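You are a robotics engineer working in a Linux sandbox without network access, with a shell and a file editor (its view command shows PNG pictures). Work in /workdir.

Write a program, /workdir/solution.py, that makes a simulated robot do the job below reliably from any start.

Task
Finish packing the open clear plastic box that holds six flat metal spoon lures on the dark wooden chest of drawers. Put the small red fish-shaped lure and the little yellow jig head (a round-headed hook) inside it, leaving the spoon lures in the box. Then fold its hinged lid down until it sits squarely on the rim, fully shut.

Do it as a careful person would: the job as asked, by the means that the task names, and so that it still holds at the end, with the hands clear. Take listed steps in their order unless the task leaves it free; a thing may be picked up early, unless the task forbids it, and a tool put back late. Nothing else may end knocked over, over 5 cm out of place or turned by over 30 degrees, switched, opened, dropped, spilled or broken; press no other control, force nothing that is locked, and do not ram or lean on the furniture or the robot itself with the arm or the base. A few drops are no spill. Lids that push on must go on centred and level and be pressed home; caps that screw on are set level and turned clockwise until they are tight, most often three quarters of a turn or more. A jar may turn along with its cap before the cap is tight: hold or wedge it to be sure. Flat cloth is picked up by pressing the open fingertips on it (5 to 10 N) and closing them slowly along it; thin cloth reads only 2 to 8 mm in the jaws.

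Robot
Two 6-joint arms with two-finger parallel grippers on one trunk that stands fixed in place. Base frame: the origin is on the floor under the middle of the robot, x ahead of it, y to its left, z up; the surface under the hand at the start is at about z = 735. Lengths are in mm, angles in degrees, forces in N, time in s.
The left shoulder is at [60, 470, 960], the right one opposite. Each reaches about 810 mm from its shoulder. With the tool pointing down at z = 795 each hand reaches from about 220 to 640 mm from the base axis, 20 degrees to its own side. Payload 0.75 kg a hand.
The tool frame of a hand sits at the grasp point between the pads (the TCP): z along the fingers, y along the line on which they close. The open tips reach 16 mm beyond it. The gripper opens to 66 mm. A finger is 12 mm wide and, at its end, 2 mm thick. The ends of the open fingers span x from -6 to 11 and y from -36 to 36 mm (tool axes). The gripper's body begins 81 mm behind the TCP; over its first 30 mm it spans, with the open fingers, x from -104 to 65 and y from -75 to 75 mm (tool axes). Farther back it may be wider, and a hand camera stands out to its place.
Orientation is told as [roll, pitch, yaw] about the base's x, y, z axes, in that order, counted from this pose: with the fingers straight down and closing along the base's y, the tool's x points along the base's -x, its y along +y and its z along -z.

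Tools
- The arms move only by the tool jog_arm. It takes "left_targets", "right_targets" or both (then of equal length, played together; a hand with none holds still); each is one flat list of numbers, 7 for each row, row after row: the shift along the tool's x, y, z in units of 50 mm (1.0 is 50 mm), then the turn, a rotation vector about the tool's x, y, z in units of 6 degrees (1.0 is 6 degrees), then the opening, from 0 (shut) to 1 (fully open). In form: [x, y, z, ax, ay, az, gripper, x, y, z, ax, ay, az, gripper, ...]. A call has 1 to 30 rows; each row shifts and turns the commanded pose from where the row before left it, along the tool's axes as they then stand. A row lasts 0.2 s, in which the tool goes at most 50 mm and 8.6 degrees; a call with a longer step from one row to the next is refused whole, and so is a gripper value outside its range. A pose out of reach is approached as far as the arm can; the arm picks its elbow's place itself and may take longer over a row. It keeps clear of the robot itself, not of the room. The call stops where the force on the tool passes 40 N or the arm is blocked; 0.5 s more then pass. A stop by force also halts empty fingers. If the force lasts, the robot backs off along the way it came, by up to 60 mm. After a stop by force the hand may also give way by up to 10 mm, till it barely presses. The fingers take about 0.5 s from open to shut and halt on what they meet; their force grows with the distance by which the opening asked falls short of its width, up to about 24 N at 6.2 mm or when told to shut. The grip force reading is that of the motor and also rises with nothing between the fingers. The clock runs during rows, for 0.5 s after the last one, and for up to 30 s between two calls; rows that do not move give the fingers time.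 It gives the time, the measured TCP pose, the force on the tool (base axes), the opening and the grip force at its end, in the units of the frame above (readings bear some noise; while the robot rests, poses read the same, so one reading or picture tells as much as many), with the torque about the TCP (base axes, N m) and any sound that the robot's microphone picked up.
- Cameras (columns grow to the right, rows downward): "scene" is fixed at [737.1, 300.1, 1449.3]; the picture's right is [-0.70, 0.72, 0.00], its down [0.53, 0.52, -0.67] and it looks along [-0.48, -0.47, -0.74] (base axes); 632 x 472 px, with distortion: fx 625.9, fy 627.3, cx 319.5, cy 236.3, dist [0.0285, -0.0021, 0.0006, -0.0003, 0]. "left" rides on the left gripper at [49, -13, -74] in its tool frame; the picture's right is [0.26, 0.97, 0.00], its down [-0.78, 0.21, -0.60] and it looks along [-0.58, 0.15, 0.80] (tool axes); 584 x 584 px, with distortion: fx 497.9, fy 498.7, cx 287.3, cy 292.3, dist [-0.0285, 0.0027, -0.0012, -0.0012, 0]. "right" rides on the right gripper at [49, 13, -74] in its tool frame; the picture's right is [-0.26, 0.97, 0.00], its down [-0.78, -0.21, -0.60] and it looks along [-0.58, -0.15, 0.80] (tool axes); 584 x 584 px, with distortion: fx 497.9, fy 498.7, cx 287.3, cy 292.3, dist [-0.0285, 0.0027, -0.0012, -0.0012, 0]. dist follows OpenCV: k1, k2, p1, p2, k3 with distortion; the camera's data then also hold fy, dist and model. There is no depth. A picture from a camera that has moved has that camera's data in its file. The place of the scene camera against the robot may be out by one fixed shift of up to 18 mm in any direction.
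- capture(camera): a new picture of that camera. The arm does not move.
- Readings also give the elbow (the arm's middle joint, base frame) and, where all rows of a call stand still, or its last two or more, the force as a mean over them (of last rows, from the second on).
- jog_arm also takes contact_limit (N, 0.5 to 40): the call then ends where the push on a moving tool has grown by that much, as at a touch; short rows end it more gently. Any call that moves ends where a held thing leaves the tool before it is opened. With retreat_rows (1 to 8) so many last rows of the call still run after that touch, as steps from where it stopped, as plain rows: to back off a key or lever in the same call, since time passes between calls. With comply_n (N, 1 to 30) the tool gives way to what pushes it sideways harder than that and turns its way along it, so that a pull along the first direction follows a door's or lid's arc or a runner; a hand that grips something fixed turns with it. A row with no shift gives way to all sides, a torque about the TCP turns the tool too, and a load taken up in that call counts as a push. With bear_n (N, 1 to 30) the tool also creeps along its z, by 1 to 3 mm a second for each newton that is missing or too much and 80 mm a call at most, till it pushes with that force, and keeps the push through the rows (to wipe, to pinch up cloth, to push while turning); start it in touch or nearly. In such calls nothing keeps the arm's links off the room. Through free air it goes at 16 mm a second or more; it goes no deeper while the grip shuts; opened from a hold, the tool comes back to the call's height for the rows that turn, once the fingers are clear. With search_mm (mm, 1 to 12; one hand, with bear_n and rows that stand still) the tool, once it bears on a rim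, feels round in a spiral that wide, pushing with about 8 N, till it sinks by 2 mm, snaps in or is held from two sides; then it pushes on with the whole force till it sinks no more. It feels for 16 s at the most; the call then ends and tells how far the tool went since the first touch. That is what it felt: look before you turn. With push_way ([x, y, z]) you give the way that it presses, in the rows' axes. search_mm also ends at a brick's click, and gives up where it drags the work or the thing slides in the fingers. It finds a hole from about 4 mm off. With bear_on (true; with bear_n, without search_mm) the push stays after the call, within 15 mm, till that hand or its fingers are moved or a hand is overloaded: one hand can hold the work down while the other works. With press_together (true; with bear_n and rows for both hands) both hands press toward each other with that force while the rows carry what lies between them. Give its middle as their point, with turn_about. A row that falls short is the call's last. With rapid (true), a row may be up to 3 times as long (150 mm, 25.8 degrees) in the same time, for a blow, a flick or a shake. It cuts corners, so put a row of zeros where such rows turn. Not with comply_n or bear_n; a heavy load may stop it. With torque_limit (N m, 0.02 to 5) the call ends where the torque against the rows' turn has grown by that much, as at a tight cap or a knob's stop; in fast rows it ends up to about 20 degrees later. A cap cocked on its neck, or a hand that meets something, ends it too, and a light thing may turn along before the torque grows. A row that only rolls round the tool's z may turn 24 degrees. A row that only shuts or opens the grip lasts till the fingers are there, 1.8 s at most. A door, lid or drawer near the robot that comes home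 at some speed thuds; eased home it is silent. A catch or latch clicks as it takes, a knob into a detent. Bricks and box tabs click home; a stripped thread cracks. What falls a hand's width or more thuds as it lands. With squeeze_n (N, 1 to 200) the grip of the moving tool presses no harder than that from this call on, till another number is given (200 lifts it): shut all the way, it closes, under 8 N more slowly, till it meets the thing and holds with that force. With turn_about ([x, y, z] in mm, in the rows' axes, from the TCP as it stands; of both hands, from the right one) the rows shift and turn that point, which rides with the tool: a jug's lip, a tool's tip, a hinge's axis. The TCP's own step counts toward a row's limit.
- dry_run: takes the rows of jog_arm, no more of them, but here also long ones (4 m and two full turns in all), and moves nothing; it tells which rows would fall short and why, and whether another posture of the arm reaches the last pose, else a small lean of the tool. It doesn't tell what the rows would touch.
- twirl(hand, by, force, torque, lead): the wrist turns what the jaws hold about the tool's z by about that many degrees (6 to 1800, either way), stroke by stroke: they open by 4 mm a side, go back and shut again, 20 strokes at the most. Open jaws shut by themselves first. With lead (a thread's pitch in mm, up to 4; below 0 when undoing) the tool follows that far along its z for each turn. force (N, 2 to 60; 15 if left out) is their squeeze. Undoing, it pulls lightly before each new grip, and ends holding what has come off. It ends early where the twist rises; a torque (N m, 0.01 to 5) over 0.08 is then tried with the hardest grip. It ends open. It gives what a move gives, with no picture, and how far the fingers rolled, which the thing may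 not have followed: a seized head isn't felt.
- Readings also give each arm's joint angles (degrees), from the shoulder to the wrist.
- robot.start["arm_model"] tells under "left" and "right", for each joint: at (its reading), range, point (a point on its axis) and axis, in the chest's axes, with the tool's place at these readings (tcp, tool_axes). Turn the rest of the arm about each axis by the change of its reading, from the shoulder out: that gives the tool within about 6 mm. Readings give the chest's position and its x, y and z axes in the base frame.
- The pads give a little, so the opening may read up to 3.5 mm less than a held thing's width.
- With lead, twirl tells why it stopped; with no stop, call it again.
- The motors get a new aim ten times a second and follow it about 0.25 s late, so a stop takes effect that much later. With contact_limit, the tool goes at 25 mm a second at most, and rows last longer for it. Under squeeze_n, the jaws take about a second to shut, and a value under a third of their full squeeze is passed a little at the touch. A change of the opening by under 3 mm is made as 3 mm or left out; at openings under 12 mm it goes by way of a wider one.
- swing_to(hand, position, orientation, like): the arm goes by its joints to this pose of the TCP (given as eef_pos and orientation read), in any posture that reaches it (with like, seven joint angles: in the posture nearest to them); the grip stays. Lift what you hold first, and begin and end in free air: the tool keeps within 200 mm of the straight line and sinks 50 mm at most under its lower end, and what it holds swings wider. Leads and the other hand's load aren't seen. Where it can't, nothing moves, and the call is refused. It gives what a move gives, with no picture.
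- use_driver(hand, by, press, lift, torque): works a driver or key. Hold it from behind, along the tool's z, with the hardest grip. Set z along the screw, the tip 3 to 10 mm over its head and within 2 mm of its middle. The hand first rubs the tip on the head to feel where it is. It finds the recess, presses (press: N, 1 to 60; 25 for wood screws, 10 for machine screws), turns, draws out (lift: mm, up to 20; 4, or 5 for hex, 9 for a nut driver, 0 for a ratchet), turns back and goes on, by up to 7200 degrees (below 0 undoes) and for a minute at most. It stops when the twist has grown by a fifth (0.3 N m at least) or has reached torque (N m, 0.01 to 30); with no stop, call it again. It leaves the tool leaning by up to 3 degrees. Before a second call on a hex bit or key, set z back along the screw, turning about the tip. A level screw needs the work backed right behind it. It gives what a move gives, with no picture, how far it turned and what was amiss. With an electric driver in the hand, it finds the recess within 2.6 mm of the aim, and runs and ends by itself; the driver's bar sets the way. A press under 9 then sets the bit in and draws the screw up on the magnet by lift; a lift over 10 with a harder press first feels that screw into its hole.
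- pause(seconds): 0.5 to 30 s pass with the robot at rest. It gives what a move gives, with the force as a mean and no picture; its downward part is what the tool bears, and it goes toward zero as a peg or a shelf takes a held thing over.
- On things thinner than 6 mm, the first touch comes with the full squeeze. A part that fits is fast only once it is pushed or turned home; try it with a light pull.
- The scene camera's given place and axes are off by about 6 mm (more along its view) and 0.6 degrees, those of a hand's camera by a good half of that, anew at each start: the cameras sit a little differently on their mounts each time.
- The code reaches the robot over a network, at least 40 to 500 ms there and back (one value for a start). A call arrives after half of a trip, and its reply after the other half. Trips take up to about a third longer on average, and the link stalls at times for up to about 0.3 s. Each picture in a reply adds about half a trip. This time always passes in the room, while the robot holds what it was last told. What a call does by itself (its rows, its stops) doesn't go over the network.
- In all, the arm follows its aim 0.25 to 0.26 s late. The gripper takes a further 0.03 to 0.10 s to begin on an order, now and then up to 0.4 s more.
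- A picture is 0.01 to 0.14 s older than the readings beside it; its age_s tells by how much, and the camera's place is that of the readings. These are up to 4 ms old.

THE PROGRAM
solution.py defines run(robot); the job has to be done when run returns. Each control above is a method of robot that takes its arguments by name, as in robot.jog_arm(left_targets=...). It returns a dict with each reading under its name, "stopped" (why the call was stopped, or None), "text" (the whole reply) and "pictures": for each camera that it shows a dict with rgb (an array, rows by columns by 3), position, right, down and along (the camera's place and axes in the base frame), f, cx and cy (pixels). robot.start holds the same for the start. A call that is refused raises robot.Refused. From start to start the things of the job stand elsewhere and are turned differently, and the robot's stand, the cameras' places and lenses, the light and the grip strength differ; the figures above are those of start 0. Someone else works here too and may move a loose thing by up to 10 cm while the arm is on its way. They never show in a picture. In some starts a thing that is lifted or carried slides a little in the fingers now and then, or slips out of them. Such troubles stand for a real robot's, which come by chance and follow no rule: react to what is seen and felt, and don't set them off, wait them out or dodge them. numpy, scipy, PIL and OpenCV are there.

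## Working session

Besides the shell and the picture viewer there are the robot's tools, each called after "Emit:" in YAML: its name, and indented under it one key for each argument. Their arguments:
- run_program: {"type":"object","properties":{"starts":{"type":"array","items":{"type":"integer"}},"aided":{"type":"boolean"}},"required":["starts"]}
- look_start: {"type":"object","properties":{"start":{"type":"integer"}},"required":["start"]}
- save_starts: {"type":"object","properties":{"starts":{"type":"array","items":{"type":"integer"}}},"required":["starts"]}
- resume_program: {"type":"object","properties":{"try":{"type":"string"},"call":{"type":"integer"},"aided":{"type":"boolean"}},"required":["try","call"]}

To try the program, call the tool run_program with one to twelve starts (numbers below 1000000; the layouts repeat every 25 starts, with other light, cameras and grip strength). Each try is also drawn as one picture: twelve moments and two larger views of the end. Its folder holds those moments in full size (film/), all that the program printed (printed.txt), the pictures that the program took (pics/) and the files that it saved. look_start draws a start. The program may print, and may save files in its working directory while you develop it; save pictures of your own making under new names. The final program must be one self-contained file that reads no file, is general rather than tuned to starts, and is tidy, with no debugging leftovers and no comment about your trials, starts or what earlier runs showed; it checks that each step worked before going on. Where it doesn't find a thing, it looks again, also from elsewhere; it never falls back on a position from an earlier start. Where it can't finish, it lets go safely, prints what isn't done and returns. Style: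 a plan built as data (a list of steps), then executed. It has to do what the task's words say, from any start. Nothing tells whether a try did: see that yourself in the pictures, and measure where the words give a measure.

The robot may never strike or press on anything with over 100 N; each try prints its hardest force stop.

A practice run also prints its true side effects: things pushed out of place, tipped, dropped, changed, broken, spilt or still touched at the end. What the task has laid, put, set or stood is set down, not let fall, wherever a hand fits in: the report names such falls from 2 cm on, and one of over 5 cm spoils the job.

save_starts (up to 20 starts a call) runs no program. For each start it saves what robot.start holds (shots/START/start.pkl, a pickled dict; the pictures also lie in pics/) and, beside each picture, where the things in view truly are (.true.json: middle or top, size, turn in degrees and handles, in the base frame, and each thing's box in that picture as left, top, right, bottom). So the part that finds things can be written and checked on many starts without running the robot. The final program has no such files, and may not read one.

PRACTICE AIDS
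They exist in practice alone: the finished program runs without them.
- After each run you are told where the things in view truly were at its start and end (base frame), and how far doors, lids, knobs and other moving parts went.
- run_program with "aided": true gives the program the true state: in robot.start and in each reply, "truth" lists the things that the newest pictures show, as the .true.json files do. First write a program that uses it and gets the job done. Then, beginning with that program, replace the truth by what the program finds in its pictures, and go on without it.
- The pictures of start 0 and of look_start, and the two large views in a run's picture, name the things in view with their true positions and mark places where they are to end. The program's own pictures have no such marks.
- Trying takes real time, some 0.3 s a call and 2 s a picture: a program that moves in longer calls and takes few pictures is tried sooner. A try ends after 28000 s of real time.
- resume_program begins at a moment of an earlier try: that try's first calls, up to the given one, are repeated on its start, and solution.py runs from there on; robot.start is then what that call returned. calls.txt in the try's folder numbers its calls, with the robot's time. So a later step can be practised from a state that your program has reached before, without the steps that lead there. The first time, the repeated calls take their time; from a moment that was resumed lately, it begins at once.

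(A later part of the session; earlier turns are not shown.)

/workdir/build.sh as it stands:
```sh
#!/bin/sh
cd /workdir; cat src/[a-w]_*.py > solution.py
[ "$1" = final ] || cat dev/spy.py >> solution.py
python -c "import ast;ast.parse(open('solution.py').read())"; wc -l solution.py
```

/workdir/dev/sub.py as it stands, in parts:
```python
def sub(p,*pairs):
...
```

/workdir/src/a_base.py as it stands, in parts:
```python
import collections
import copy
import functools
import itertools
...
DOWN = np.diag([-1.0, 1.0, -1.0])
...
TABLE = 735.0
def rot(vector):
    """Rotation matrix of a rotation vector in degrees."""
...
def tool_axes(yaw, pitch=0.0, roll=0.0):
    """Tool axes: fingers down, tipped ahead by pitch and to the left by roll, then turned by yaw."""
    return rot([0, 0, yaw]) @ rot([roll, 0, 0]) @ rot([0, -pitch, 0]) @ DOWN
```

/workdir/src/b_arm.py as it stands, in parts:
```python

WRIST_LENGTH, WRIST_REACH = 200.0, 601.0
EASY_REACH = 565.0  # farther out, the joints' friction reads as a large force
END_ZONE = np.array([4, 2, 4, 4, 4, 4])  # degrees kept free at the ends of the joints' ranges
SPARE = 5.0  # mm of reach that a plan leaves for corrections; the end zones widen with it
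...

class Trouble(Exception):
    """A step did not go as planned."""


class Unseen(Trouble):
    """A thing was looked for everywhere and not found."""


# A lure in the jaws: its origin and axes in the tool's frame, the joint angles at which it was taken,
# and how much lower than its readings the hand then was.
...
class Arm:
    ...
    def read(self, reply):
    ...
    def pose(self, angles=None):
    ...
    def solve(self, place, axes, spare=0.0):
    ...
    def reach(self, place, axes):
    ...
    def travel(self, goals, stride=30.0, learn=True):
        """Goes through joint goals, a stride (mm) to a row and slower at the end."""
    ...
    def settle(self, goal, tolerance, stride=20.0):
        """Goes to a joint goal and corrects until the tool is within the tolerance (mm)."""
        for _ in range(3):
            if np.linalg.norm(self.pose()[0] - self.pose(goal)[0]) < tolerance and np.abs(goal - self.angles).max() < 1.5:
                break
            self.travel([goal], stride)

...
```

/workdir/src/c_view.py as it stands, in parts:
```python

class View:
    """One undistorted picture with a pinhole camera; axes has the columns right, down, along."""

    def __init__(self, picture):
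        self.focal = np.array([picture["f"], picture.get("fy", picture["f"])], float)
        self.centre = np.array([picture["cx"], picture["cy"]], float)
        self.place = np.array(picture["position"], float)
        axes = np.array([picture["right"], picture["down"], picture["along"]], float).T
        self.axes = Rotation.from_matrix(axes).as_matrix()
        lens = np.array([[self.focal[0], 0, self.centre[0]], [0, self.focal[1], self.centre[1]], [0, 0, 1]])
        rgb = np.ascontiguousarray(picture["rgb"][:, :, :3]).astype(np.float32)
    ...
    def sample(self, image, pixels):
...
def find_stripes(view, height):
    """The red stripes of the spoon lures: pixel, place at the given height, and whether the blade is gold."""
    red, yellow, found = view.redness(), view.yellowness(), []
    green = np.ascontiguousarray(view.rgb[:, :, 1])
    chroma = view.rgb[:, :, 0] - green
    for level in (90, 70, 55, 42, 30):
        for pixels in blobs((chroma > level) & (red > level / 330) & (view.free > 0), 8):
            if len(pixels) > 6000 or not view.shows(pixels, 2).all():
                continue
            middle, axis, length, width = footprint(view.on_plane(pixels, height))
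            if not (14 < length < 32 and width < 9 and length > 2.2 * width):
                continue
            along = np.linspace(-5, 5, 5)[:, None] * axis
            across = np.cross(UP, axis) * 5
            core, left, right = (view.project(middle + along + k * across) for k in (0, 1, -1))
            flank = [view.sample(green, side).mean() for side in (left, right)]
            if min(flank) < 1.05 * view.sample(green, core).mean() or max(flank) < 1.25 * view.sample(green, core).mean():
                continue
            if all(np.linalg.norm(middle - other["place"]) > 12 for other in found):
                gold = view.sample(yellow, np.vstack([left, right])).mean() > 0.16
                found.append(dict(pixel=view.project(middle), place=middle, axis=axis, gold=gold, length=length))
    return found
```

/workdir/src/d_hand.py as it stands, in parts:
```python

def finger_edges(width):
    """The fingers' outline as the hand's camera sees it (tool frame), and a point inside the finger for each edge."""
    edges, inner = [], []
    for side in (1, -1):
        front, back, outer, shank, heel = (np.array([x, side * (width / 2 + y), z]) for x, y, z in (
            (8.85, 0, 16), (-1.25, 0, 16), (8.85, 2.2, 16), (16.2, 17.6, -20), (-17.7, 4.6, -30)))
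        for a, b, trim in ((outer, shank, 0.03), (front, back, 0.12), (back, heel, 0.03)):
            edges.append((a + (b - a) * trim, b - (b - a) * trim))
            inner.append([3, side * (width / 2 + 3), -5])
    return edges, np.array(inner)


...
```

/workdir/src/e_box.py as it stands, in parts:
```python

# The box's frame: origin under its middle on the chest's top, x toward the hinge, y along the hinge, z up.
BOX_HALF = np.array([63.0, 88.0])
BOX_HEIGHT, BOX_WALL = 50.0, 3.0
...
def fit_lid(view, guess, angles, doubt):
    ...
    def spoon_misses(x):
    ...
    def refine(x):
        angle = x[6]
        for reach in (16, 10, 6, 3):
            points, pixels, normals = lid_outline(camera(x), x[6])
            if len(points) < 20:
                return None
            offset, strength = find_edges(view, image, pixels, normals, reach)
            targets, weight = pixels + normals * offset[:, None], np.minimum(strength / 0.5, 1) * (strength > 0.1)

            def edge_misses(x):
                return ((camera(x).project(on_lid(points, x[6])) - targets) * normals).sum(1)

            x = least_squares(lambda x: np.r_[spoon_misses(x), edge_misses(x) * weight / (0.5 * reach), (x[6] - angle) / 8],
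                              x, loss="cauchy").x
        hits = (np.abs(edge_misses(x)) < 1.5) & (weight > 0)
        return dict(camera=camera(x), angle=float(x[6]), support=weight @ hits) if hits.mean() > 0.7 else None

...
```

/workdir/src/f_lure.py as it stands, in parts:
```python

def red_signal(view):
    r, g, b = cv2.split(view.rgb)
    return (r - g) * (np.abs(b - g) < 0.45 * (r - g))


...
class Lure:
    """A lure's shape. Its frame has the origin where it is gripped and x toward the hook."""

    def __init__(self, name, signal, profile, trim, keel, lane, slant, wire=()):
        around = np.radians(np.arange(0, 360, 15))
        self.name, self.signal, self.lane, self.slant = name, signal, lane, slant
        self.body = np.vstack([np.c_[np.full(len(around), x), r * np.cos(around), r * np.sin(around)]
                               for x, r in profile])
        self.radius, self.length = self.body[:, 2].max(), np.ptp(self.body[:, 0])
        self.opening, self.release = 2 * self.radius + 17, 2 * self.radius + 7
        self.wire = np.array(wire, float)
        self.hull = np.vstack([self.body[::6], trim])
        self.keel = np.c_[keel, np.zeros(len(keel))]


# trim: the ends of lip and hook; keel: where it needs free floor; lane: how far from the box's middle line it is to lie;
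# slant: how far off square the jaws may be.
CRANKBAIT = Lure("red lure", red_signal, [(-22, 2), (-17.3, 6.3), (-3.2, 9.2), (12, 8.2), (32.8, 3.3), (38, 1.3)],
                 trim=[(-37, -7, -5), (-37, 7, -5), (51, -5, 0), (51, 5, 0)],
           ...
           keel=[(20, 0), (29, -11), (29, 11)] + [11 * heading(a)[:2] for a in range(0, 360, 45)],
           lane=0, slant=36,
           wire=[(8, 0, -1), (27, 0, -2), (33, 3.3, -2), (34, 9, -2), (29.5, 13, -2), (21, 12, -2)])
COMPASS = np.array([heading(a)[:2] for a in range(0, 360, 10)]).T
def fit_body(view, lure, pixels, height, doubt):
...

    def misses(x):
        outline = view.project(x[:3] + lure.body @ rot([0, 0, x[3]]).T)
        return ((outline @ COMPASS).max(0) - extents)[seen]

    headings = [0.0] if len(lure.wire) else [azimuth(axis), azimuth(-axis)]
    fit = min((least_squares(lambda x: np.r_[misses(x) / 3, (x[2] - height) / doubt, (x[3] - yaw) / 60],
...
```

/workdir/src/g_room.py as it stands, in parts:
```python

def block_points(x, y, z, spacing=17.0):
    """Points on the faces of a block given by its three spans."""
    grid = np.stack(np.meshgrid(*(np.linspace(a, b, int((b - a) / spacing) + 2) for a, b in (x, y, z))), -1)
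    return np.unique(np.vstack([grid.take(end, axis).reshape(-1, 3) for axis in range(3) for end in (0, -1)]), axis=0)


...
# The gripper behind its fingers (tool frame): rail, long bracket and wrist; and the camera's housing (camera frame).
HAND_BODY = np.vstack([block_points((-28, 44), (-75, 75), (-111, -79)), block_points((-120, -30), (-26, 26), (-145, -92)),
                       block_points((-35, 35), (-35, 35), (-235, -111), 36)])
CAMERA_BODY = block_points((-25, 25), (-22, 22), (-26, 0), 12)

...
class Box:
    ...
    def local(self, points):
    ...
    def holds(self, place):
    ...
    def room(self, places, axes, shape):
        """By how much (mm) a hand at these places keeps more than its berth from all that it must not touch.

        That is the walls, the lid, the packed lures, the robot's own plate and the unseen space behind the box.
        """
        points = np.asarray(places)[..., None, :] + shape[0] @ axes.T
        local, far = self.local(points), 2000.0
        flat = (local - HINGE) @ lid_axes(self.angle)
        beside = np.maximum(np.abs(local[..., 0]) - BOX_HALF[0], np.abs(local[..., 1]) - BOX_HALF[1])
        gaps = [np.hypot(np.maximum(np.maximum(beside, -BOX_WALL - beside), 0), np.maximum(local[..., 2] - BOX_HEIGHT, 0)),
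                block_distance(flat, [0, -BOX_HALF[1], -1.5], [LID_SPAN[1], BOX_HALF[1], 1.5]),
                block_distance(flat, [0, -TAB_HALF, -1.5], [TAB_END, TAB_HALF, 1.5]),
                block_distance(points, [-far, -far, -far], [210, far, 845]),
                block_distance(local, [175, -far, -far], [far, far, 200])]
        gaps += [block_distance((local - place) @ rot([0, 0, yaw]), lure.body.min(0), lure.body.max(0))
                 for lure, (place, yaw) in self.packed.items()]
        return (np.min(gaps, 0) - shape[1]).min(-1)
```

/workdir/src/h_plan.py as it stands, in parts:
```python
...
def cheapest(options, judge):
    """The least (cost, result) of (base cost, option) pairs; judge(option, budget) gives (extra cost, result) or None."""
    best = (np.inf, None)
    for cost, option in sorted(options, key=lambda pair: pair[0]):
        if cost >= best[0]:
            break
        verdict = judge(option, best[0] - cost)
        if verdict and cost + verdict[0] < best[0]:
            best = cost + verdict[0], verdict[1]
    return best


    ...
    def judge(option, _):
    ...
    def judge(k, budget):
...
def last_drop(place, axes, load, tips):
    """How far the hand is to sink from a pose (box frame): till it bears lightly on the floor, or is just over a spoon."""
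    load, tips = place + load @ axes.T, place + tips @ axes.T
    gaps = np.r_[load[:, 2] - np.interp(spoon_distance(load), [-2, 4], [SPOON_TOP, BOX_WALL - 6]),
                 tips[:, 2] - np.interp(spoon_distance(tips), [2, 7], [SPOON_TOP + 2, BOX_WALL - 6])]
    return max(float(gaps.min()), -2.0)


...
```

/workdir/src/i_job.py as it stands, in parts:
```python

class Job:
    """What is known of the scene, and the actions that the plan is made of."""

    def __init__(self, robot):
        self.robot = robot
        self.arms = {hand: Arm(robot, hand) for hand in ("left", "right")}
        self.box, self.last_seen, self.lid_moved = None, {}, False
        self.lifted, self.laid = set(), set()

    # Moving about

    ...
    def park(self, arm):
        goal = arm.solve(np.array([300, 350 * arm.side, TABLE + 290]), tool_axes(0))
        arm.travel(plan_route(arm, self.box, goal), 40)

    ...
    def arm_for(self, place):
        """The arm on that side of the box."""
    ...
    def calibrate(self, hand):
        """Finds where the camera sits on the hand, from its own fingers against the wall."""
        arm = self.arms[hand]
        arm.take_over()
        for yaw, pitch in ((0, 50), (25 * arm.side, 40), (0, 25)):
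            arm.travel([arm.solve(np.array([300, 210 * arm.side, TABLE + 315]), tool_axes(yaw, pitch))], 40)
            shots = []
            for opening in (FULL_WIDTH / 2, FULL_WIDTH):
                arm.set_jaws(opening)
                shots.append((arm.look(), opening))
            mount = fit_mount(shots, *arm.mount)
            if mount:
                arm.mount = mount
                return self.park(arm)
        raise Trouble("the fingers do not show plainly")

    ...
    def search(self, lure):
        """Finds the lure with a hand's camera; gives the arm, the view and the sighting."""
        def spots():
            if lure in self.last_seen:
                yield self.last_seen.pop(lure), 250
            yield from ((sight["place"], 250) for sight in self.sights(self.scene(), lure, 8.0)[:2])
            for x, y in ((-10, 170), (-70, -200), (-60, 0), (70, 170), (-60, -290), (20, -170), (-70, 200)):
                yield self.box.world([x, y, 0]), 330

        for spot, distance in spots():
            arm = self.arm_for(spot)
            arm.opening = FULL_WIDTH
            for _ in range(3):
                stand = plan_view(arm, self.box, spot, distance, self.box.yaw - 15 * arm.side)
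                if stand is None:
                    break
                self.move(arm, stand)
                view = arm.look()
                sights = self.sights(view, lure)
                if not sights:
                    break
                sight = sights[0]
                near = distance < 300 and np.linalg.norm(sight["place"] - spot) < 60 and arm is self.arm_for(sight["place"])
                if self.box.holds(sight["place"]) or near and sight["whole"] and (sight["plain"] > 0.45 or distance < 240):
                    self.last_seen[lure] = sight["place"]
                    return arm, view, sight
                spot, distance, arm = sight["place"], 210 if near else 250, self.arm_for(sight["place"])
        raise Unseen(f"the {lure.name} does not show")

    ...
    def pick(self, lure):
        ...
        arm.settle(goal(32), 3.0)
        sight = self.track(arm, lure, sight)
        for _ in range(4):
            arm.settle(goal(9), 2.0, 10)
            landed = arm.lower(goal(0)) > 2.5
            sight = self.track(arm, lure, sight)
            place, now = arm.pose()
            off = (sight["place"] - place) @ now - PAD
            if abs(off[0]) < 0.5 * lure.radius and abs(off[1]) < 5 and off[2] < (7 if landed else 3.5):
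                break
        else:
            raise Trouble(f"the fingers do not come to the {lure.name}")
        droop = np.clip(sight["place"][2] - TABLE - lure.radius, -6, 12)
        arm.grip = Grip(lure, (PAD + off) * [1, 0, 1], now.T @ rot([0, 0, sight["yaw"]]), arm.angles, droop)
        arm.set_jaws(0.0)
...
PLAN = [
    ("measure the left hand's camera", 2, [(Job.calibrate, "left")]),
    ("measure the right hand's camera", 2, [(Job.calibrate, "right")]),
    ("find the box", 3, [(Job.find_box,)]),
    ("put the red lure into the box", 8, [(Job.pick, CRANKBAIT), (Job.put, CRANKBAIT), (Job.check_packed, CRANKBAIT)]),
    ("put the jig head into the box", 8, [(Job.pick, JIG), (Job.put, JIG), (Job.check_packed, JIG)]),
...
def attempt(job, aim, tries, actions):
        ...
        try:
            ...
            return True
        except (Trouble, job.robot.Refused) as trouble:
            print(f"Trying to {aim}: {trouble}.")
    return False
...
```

```bash
cd /workdir; cat dev/sub.py; cat dev/spy.py; awk 'length>120{print FILENAME":"FNR": "length}' src/[a-w]_*.py; python -m pyflakes --version 2>&1; python -m pycodestyle --version 2>&1; which black ruff flake8
python - <<'E'
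import re,glob
src=''.join(open(f).read() for f in sorted(glob.glob('/workdir/src/[a-w]_*.py')))
import ast,collections
t=ast.parse(src)
names=collections.Counter(re.findall(r'[A-Za-z_][A-Za-z_0-9]*',src))
for n in ast.walk(t):
    if isinstance(n,(ast.FunctionDef,ast.ClassDef)) and names[n.name]<2: print('unused def',n.name)
    if isinstance(n,ast.Name) and isinstance(n.ctx,ast.Store) and names[n.id]<2: print('unused name',n.id)
    if isinstance(n,ast.Attribute) and isinstance(n.ctx,ast.Store) and names[n.attr]<2: print('unused attr',n.attr)
    if isinstance(n,ast.keyword) and n.arg and names[n.arg]<2: print('kw once',n.arg)
E
```

```text
def sub(p,*pairs):
    s=open('/workdir/src/'+p).read()
    for a,b in pairs:
        assert s.count(a)==1,(p,a,s.count(a))
        s=s.replace(a,b)
    open('/workdir/src/'+p,'w').write(s)


import pickle, sys, time
class Spy:
    def __init__(s,robot): s._r=robot; s.log=[dict(kind='start',r=robot.start,tag='')]; s.start=robot.start; s.Refused=robot.Refused
    def __getattr__(s,n):
        def f(**k):
            r=getattr(s._r,n)(**k); fr=sys._getframe(1); names=[]; job=None; loc={}
            while fr:
                me=fr.f_locals.get('self')
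                if isinstance(me,Job):
                    job=me; names.append(fr.f_code.co_name)
                    for key in ('lure','sight','off','plan'):
                        if key in fr.f_locals and key not in loc: loc[key]=fr.f_locals[key].name if key=='lure' else fr.f_locals[key]
                if isinstance(me,Arm) and fr.f_code.co_name=='travel': loc['want']=fr.f_locals.get('here'); loc['ways']=fr.f_locals.get('ways'); loc['learn']=fr.f_locals.get('learn')
                fr=fr.f_back
            r2={a:b for a,b in r.items() if a!='arm_model'}
            s.log.append(dict(kind=n,args=k,r=r2,tag=names[-1] if names else '',stack=names[::-1],loc=loc,cpu=time.process_time(),box=job and job.box and (job.box.origin.copy(),job.box.yaw,job.box.angle),
                arms={h:dict(cmd=a.command.copy(),q=a.angles.copy(),width=a.width,mount=a.mount,twist=a.twist,rise=a.rise,learned=dict(a.learned)) for h,a in job.arms.items()} if job else {})); return r
        return f
_run=run
def run(robot):
    robot=Spy(robot)
    try: _run(robot)
    finally: pickle.dump(robot.log,open('log.pkl','wb'))
src/b_arm.py:171: 122
src/c_view.py:121: 122
src/e_box.py:113: 124
src/f_lure.py:28: 121
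src/g_room.py:15: 122
src/g_room.py:80: 123
src/h_plan.py:10: 122
src/h_plan.py:83: 123
src/i_job.py:156: 124
src/i_job.py:157: 123
python3.13: No module named pyflakes
python3.13: No module named pycodestyle
kw once deg
kw once default
kw once likewhich: no black in (/usr/local/sbin:/usr/local/bin:/usr/sbin:/usr/bin:/sbin:/bin)
which: no ruff in (/usr/local/sbin:/usr/local/bin:/usr/sbin:/usr/bin:/sbin:/bin)
which: no flake8 in (/usr/local/sbin:/usr/local/bin:/usr/sbin:/usr/bin:/sbin:/bin)
```

```bash
cd /workdir; cp -r src /tmp/src_run017; python - <<'E'
exec(open('dev/sub.py').read())
sub('a_base.py',
('import collections\nimport copy\n','''"""Packs a red lure and a jig head into a clear box of spoon lures and shuts its lid.

The job is the list PLAN at the end of this file. Before it come the arms, the pictures, the models of the box and the
lures, the planning of grips and ways, and the actions that the steps are made of. Lengths are in mm, angles in degrees.
"""
import collections
import copy
'''),
('''    return rot([0, 0, yaw]) @ rot([roll, 0, 0]) @ rot([0, -pitch, 0]) @ DOWN
''','''    return rot([0, 0, yaw]) @ rot([roll, 0, 0]) @ rot([0, -pitch, 0]) @ DOWN


class Trouble(Exception):
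    """A step did not go as planned."""


class Unseen(Trouble):
    """A thing was looked for everywhere and not found."""
'''))
sub('b_arm.py',
('\nWRIST_LENGTH, WRIST_REACH = 200.0, 601.0\n','\n\n# The arms\n\nWRIST_LENGTH, WRIST_REACH = 200.0, 601.0\n'),
('''class Trouble(Exception):
    """A step did not go as planned."""


class Unseen(Trouble):
    """A thing was looked for everywhere and not found."""


''',''),
('''            if np.linalg.norm(self.pose()[0] - self.pose(goal)[0]) < tolerance and np.abs(goal - self.angles).max() < 1.5:
                break
''','''            miss = np.linalg.norm(self.pose()[0] - self.pose(goal)[0])
            if miss < tolerance and np.abs(goal - self.angles).max() < 1.5:
                break
'''))
sub('c_view.py',
('\n\nclass View:','\n\n# Pictures\n\nclass View:'),
('''            if min(flank) < 1.05 * view.sample(green, core).mean() or max(flank) < 1.25 * view.sample(green, core).mean():
''','''            stripe = view.sample(green, core).mean()
            if min(flank) < 1.05 * stripe or max(flank) < 1.25 * stripe:
'''),
('axis=axis, gold=gold, length=length))','axis=axis, gold=gold))'))
sub('d_hand.py',('\n\ndef finger_edges','\n\n# The fingers, and the camera that rides beside them\n\ndef finger_edges'))
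sub('e_box.py',
("# The box's frame: origin under its middle on the chest's top, x toward the hinge, y along the hinge, z up.\n",
 "# The box. Its frame has the origin under its middle on the chest's top, x toward the hinge and y along the hinge.\n\n"),
('''            x = least_squares(lambda x: np.r_[spoon_misses(x), edge_misses(x) * weight / (0.5 * reach), (x[6] - angle) / 8],
                              x, loss="cauchy").x
''','''            def misses(x):
                return np.r_[spoon_misses(x), edge_misses(x) * weight / (0.5 * reach), (x[6] - angle) / 8]

            x = least_squares(misses, x, loss="cauchy").x
'''))
sub('f_lure.py',
('\n\ndef red_signal','\n\n# The two lures\n\ndef red_signal'),
('''    """A lure's shape. Its frame has the origin where it is gripped and x toward the hook."""
''','''    """A lure's colour and shape. Its frame has the origin where it is gripped and x toward the hook.

    profile: the body's radius along x; trim: the ends of lip and hook; keel: where it needs free floor; lane: how far
    from the box's middle it is to lie; slant: how far off square the jaws may be; wire: the line of a bare hook.
    """
'''),
('''# trim: the ends of lip and hook; keel: where it needs free floor; lane: how far from the box's middle line it is to lie;
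# slant: how far off square the jaws may be.
''',''),
('''           lane=0, slant=36,
           wire=[''','''           lane=0, slant=36, wire=['''))
sub('g_room.py',
('\n\ndef block_points','\n\n# Room for the hand\n\ndef block_points'),
('''HAND_BODY = np.vstack([block_points((-28, 44), (-75, 75), (-111, -79)), block_points((-120, -30), (-26, 26), (-145, -92)),
''','''HAND_BODY = np.vstack([block_points((-28, 44), (-75, 75), (-111, -79)),
                       block_points((-120, -30), (-26, 26), (-145, -92)),
'''),
('''        gaps = [np.hypot(np.maximum(np.maximum(beside, -BOX_WALL - beside), 0), np.maximum(local[..., 2] - BOX_HEIGHT, 0)),
''','''        off_wall = np.maximum(np.maximum(beside, -BOX_WALL - beside), 0)
        gaps = [np.hypot(off_wall, np.maximum(local[..., 2] - BOX_HEIGHT, 0)),
'''))
sub('h_plan.py',
('\n\nPAD = ','\n\n# Planning views, grips and ways\n\nPAD = '),
('''"""The least (cost, result) of (base cost, option) pairs; judge(option, budget) gives (extra cost, result) or None."""''',
 '''"""Least (cost, result) of (base cost, option) pairs; judge(option, budget) gives (extra cost, result) or None."""'''),
('''"""How far the hand is to sink from a pose (box frame): till it bears lightly on the floor, or is just over a spoon."""''',
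 '''"""How far the hand may sink from a pose (box frame): till it bears lightly on the floor or is just over a spoon."""'''))
sub('i_job.py',
('\n\nclass Job:','\n\n# The job\n\nclass Job:'),
('''        goal = arm.solve(np.array([300, 350 * arm.side, TABLE + 290]), tool_axes(0))
''','''        goal = arm.reach(np.array([300, 350 * arm.side, TABLE + 290]), tool_axes(0))
'''),
('arm.travel([arm.solve(np.array([300, 210','arm.travel([arm.reach(np.array([300, 210'),
('''                near = distance < 300 and np.linalg.norm(sight["place"] - spot) < 60 and arm is self.arm_for(sight["place"])
                if self.box.holds(sight["place"]) or near and sight["whole"] and (sight["plain"] > 0.45 or distance < 240):
                    self.last_seen[lure] = sight["place"]
                    return arm, view, sight
                spot, distance, arm = sight["place"], 210 if near else 250, self.arm_for(sight["place"])
''','''                place = sight["place"]
                near = distance < 300 and np.linalg.norm(place - spot) < 60 and arm is self.arm_for(place)
                plain = sight["whole"] and (sight["plain"] > 0.45 or distance < 240)
                if self.box.holds(place) or near and plain:
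                    self.last_seen[lure] = place
                    return arm, view, sight
                spot, distance, arm = place, 210 if near else 250, self.arm_for(place)
'''),
('off[2] < (7 if landed else 3.5)','off[2] < (7 if landed else 2 + 0.3 * lure.radius)'),
('''        except (Trouble, job.robot.Refused) as trouble:
''','''        except (Trouble, job.robot.Refused, ValueError) as trouble:
'''))
E
grep -n '"length"\|\["length' src/[a-w]_*.py; awk 'length>120{print FILENAME":"FNR": "length}' src/[a-w]_*.py; ./build.sh; grep -n -B3 -A3 '^# The \|^# Pict\|^# Room\|^# Plann' solution.py | head -120
```

```text
src/i_job.py:218: 121
1402 solution.py
57-    """A thing was looked for everywhere and not found."""
58-
59-
60:# The arms
61-
62-WRIST_LENGTH, WRIST_REACH = 200.0, 601.0
63-EASY_REACH = 565.0  # farther out, the joints' friction reads as a large force
--
253-        self.in_step = True
254-
255-
256:# Pictures
257-
258-class View:
259-    """One undistorted picture with a pinhole camera; axes has the columns right, down, along."""
--
382-    return found
383-
384-
385:# The fingers, and the camera that rides beside them
386-
387-def finger_edges(width):
388-    """The fingers' outline as the hand's camera sees it (tool frame), and a point inside the finger for each edge."""
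--
451-    view.free = cv2.erode(view.free, np.ones((7, 7), np.uint8))
452-
453-
454:# The box. Its frame has the origin under its middle on the chest's top, x toward the hinge and y along the hinge.
455-
456-BOX_HALF = np.array([63.0, 88.0])
457-BOX_HEIGHT, BOX_WALL = 50.0, 3.0
--
589-    return best_fit(fit_lid(view, guess, (0, 15), (10, 3, 1.5, 4, 0)) for guess in guesses)
590-
591-
592:# The two lures
593-
594-def red_signal(view):
595-    r, g, b = cv2.split(view.rgb)
--
711-    return spots[other], np.where((g < 90) & (r < 1.15 * g), 1.0, 0.3)[other]
712-
713-
714:# Room for the hand
715-
716-def block_points(x, y, z, spacing=17.0):
717-    """Points on the faces of a block given by its three spans."""
--
724-    return np.sqrt(x * x + y * y + z * z)
725-
726-
727:# The gripper behind its fingers (tool frame): rail, long bracket and wrist; and the camera's housing (camera frame).
728-HAND_BODY = np.vstack([block_points((-28, 44), (-75, 75), (-111, -79)),
729-                       block_points((-120, -30), (-26, 26), (-145, -92)),
730-                       block_points((-35, 35), (-35, 35), (-235, -111), 36)])
--
802-        return (np.min(gaps, 0) - shape[1]).min(-1)
803-
804-
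805:# Planning views, grips and ways
806-
807-PAD = np.array([3.3, 0.0, 8.5])  # where a lure's axis should lie between the fingertips (tool frame)
808-FINGERTIP = np.array([3.8, 0.0, 16.0])
--
978-    raise Trouble("the lid is out of reach")
979-
980-
981:# The job
982-
983-class Job:
984-    """What is known of the scene, and the actions that the plan is made of."""
```

```bash
cd /workdir; python - <<'E'
exec(open('dev/sub.py').read())
sub('i_job.py',
('''            if abs(off[0]) < 0.5 * lure.radius and abs(off[1]) < 5 and off[2] < (7 if landed else 2 + 0.3 * lure.radius):
''','''            deep = off[2] < (7 if landed else 2 + 0.3 * lure.radius)
            if deep and abs(off[0]) < 0.5 * lure.radius and abs(off[1]) < 5:
'''))
E
./build.sh; python -c "import solution; print([s[0] for s in solution.PLAN])"; ls runs; cat dev/ev.py | head -40
```

```text
1403 solution.py
["measure the left hand's camera", "measure the right hand's camera", 'find the box', 'put the red lure into the box', 'put the jig head into the box', 'shut the lid']
003_start0
004_start9
005_start1
005_start10
005_start17
005_start2
005_start6
005_start8
006_start0
006_start3
006_start4
007_start0
007_start3
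008_start0
009_start0
009_start1
009_start2
009_start3
010_start1
011_start1
012_start1
013_start1
013_start14
013_start16
013_start4
013_start5
013_start6
013_start8
013_start9
014_start10
014_start11
014_start12
014_start13
014_start15
014_start17
014_start7
015_start15
015_start18
015_start19
015_start20
015_start21
015_start22
015_start23
015_start24
016_start100
016_start102
016_start104
016_start106
016_start114
016_start119
016_start121
016_start122
017_start104
017_start106
017_start108
017_start111
017_start121
017_start123
017_start144
exec(open('/workdir/dev/lib.py').read())
for run in sorted(glob.glob('/workdir/runs/'+sys.argv[1]+'_start*'),key=lambda s:int(s.split('start')[-1])):
    run=os.path.basename(run); log=load(run); out=run
    b0=thing(log[0]['r'].get('truth'),'clear lure box')
    last={}; box=None; ev=[]
    for i,e in enumerate(log):
        T=e['r'].get('truth'); b=thing(T,'clear lure box')
        if b:
            if box and np.linalg.norm(np.subtract(b['centre'],box['centre']))>1.5: ev.append(f"box@{i}:{e['tag'] if i else ''}{np.subtract(b['centre'],box['centre'])[:2]}")
            box=b; b0=b0 or b
        for n in ('red crankbait','yellow jig head'):
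            t=thing(T,n)
            if t:
                p=last.get(n); st=e.get('stack',[])
                if p and e['kind']=='jog_arm' and st==['put'] and 'want' not in e['loc']: ev.append(f"{n[0]}fall {p['centre'][2]-t['centre'][2]:.0f} t{p['tilt']}")
                last[n]=t
        if e['r'].get('stopped'): ev.append(f"STOP@{i}")
        if e['r'].get('heard') and 'click' not in str(e['r']['heard']): ev.append(f"{e['r']['heard']}@{i}")
    if box:
        B=Box([*box['centre'][:2],735],box['yaw']+90,0)
        for n,t in last.items(): out+=f" | {n[0]} {B.local(t['centre']).round().astype(int)} y{wrap(t['yaw']-B.yaw):.0f} t{t['tilt']}"
    F=max([e['r'][h+'_force'][2] for e in log if e.get('tag')=='press_lid' and e['kind']=='jog_arm' for h in('left','right')],default=0)
    shut=[e['box'][2] for e in log if e.get('tag')=='clear_hands'][:1]
    print(out,'F%.0f'%F,'lid',np.round(shut,1) if shut and shut[0] is not None else shut,'; '.join(ev))
```

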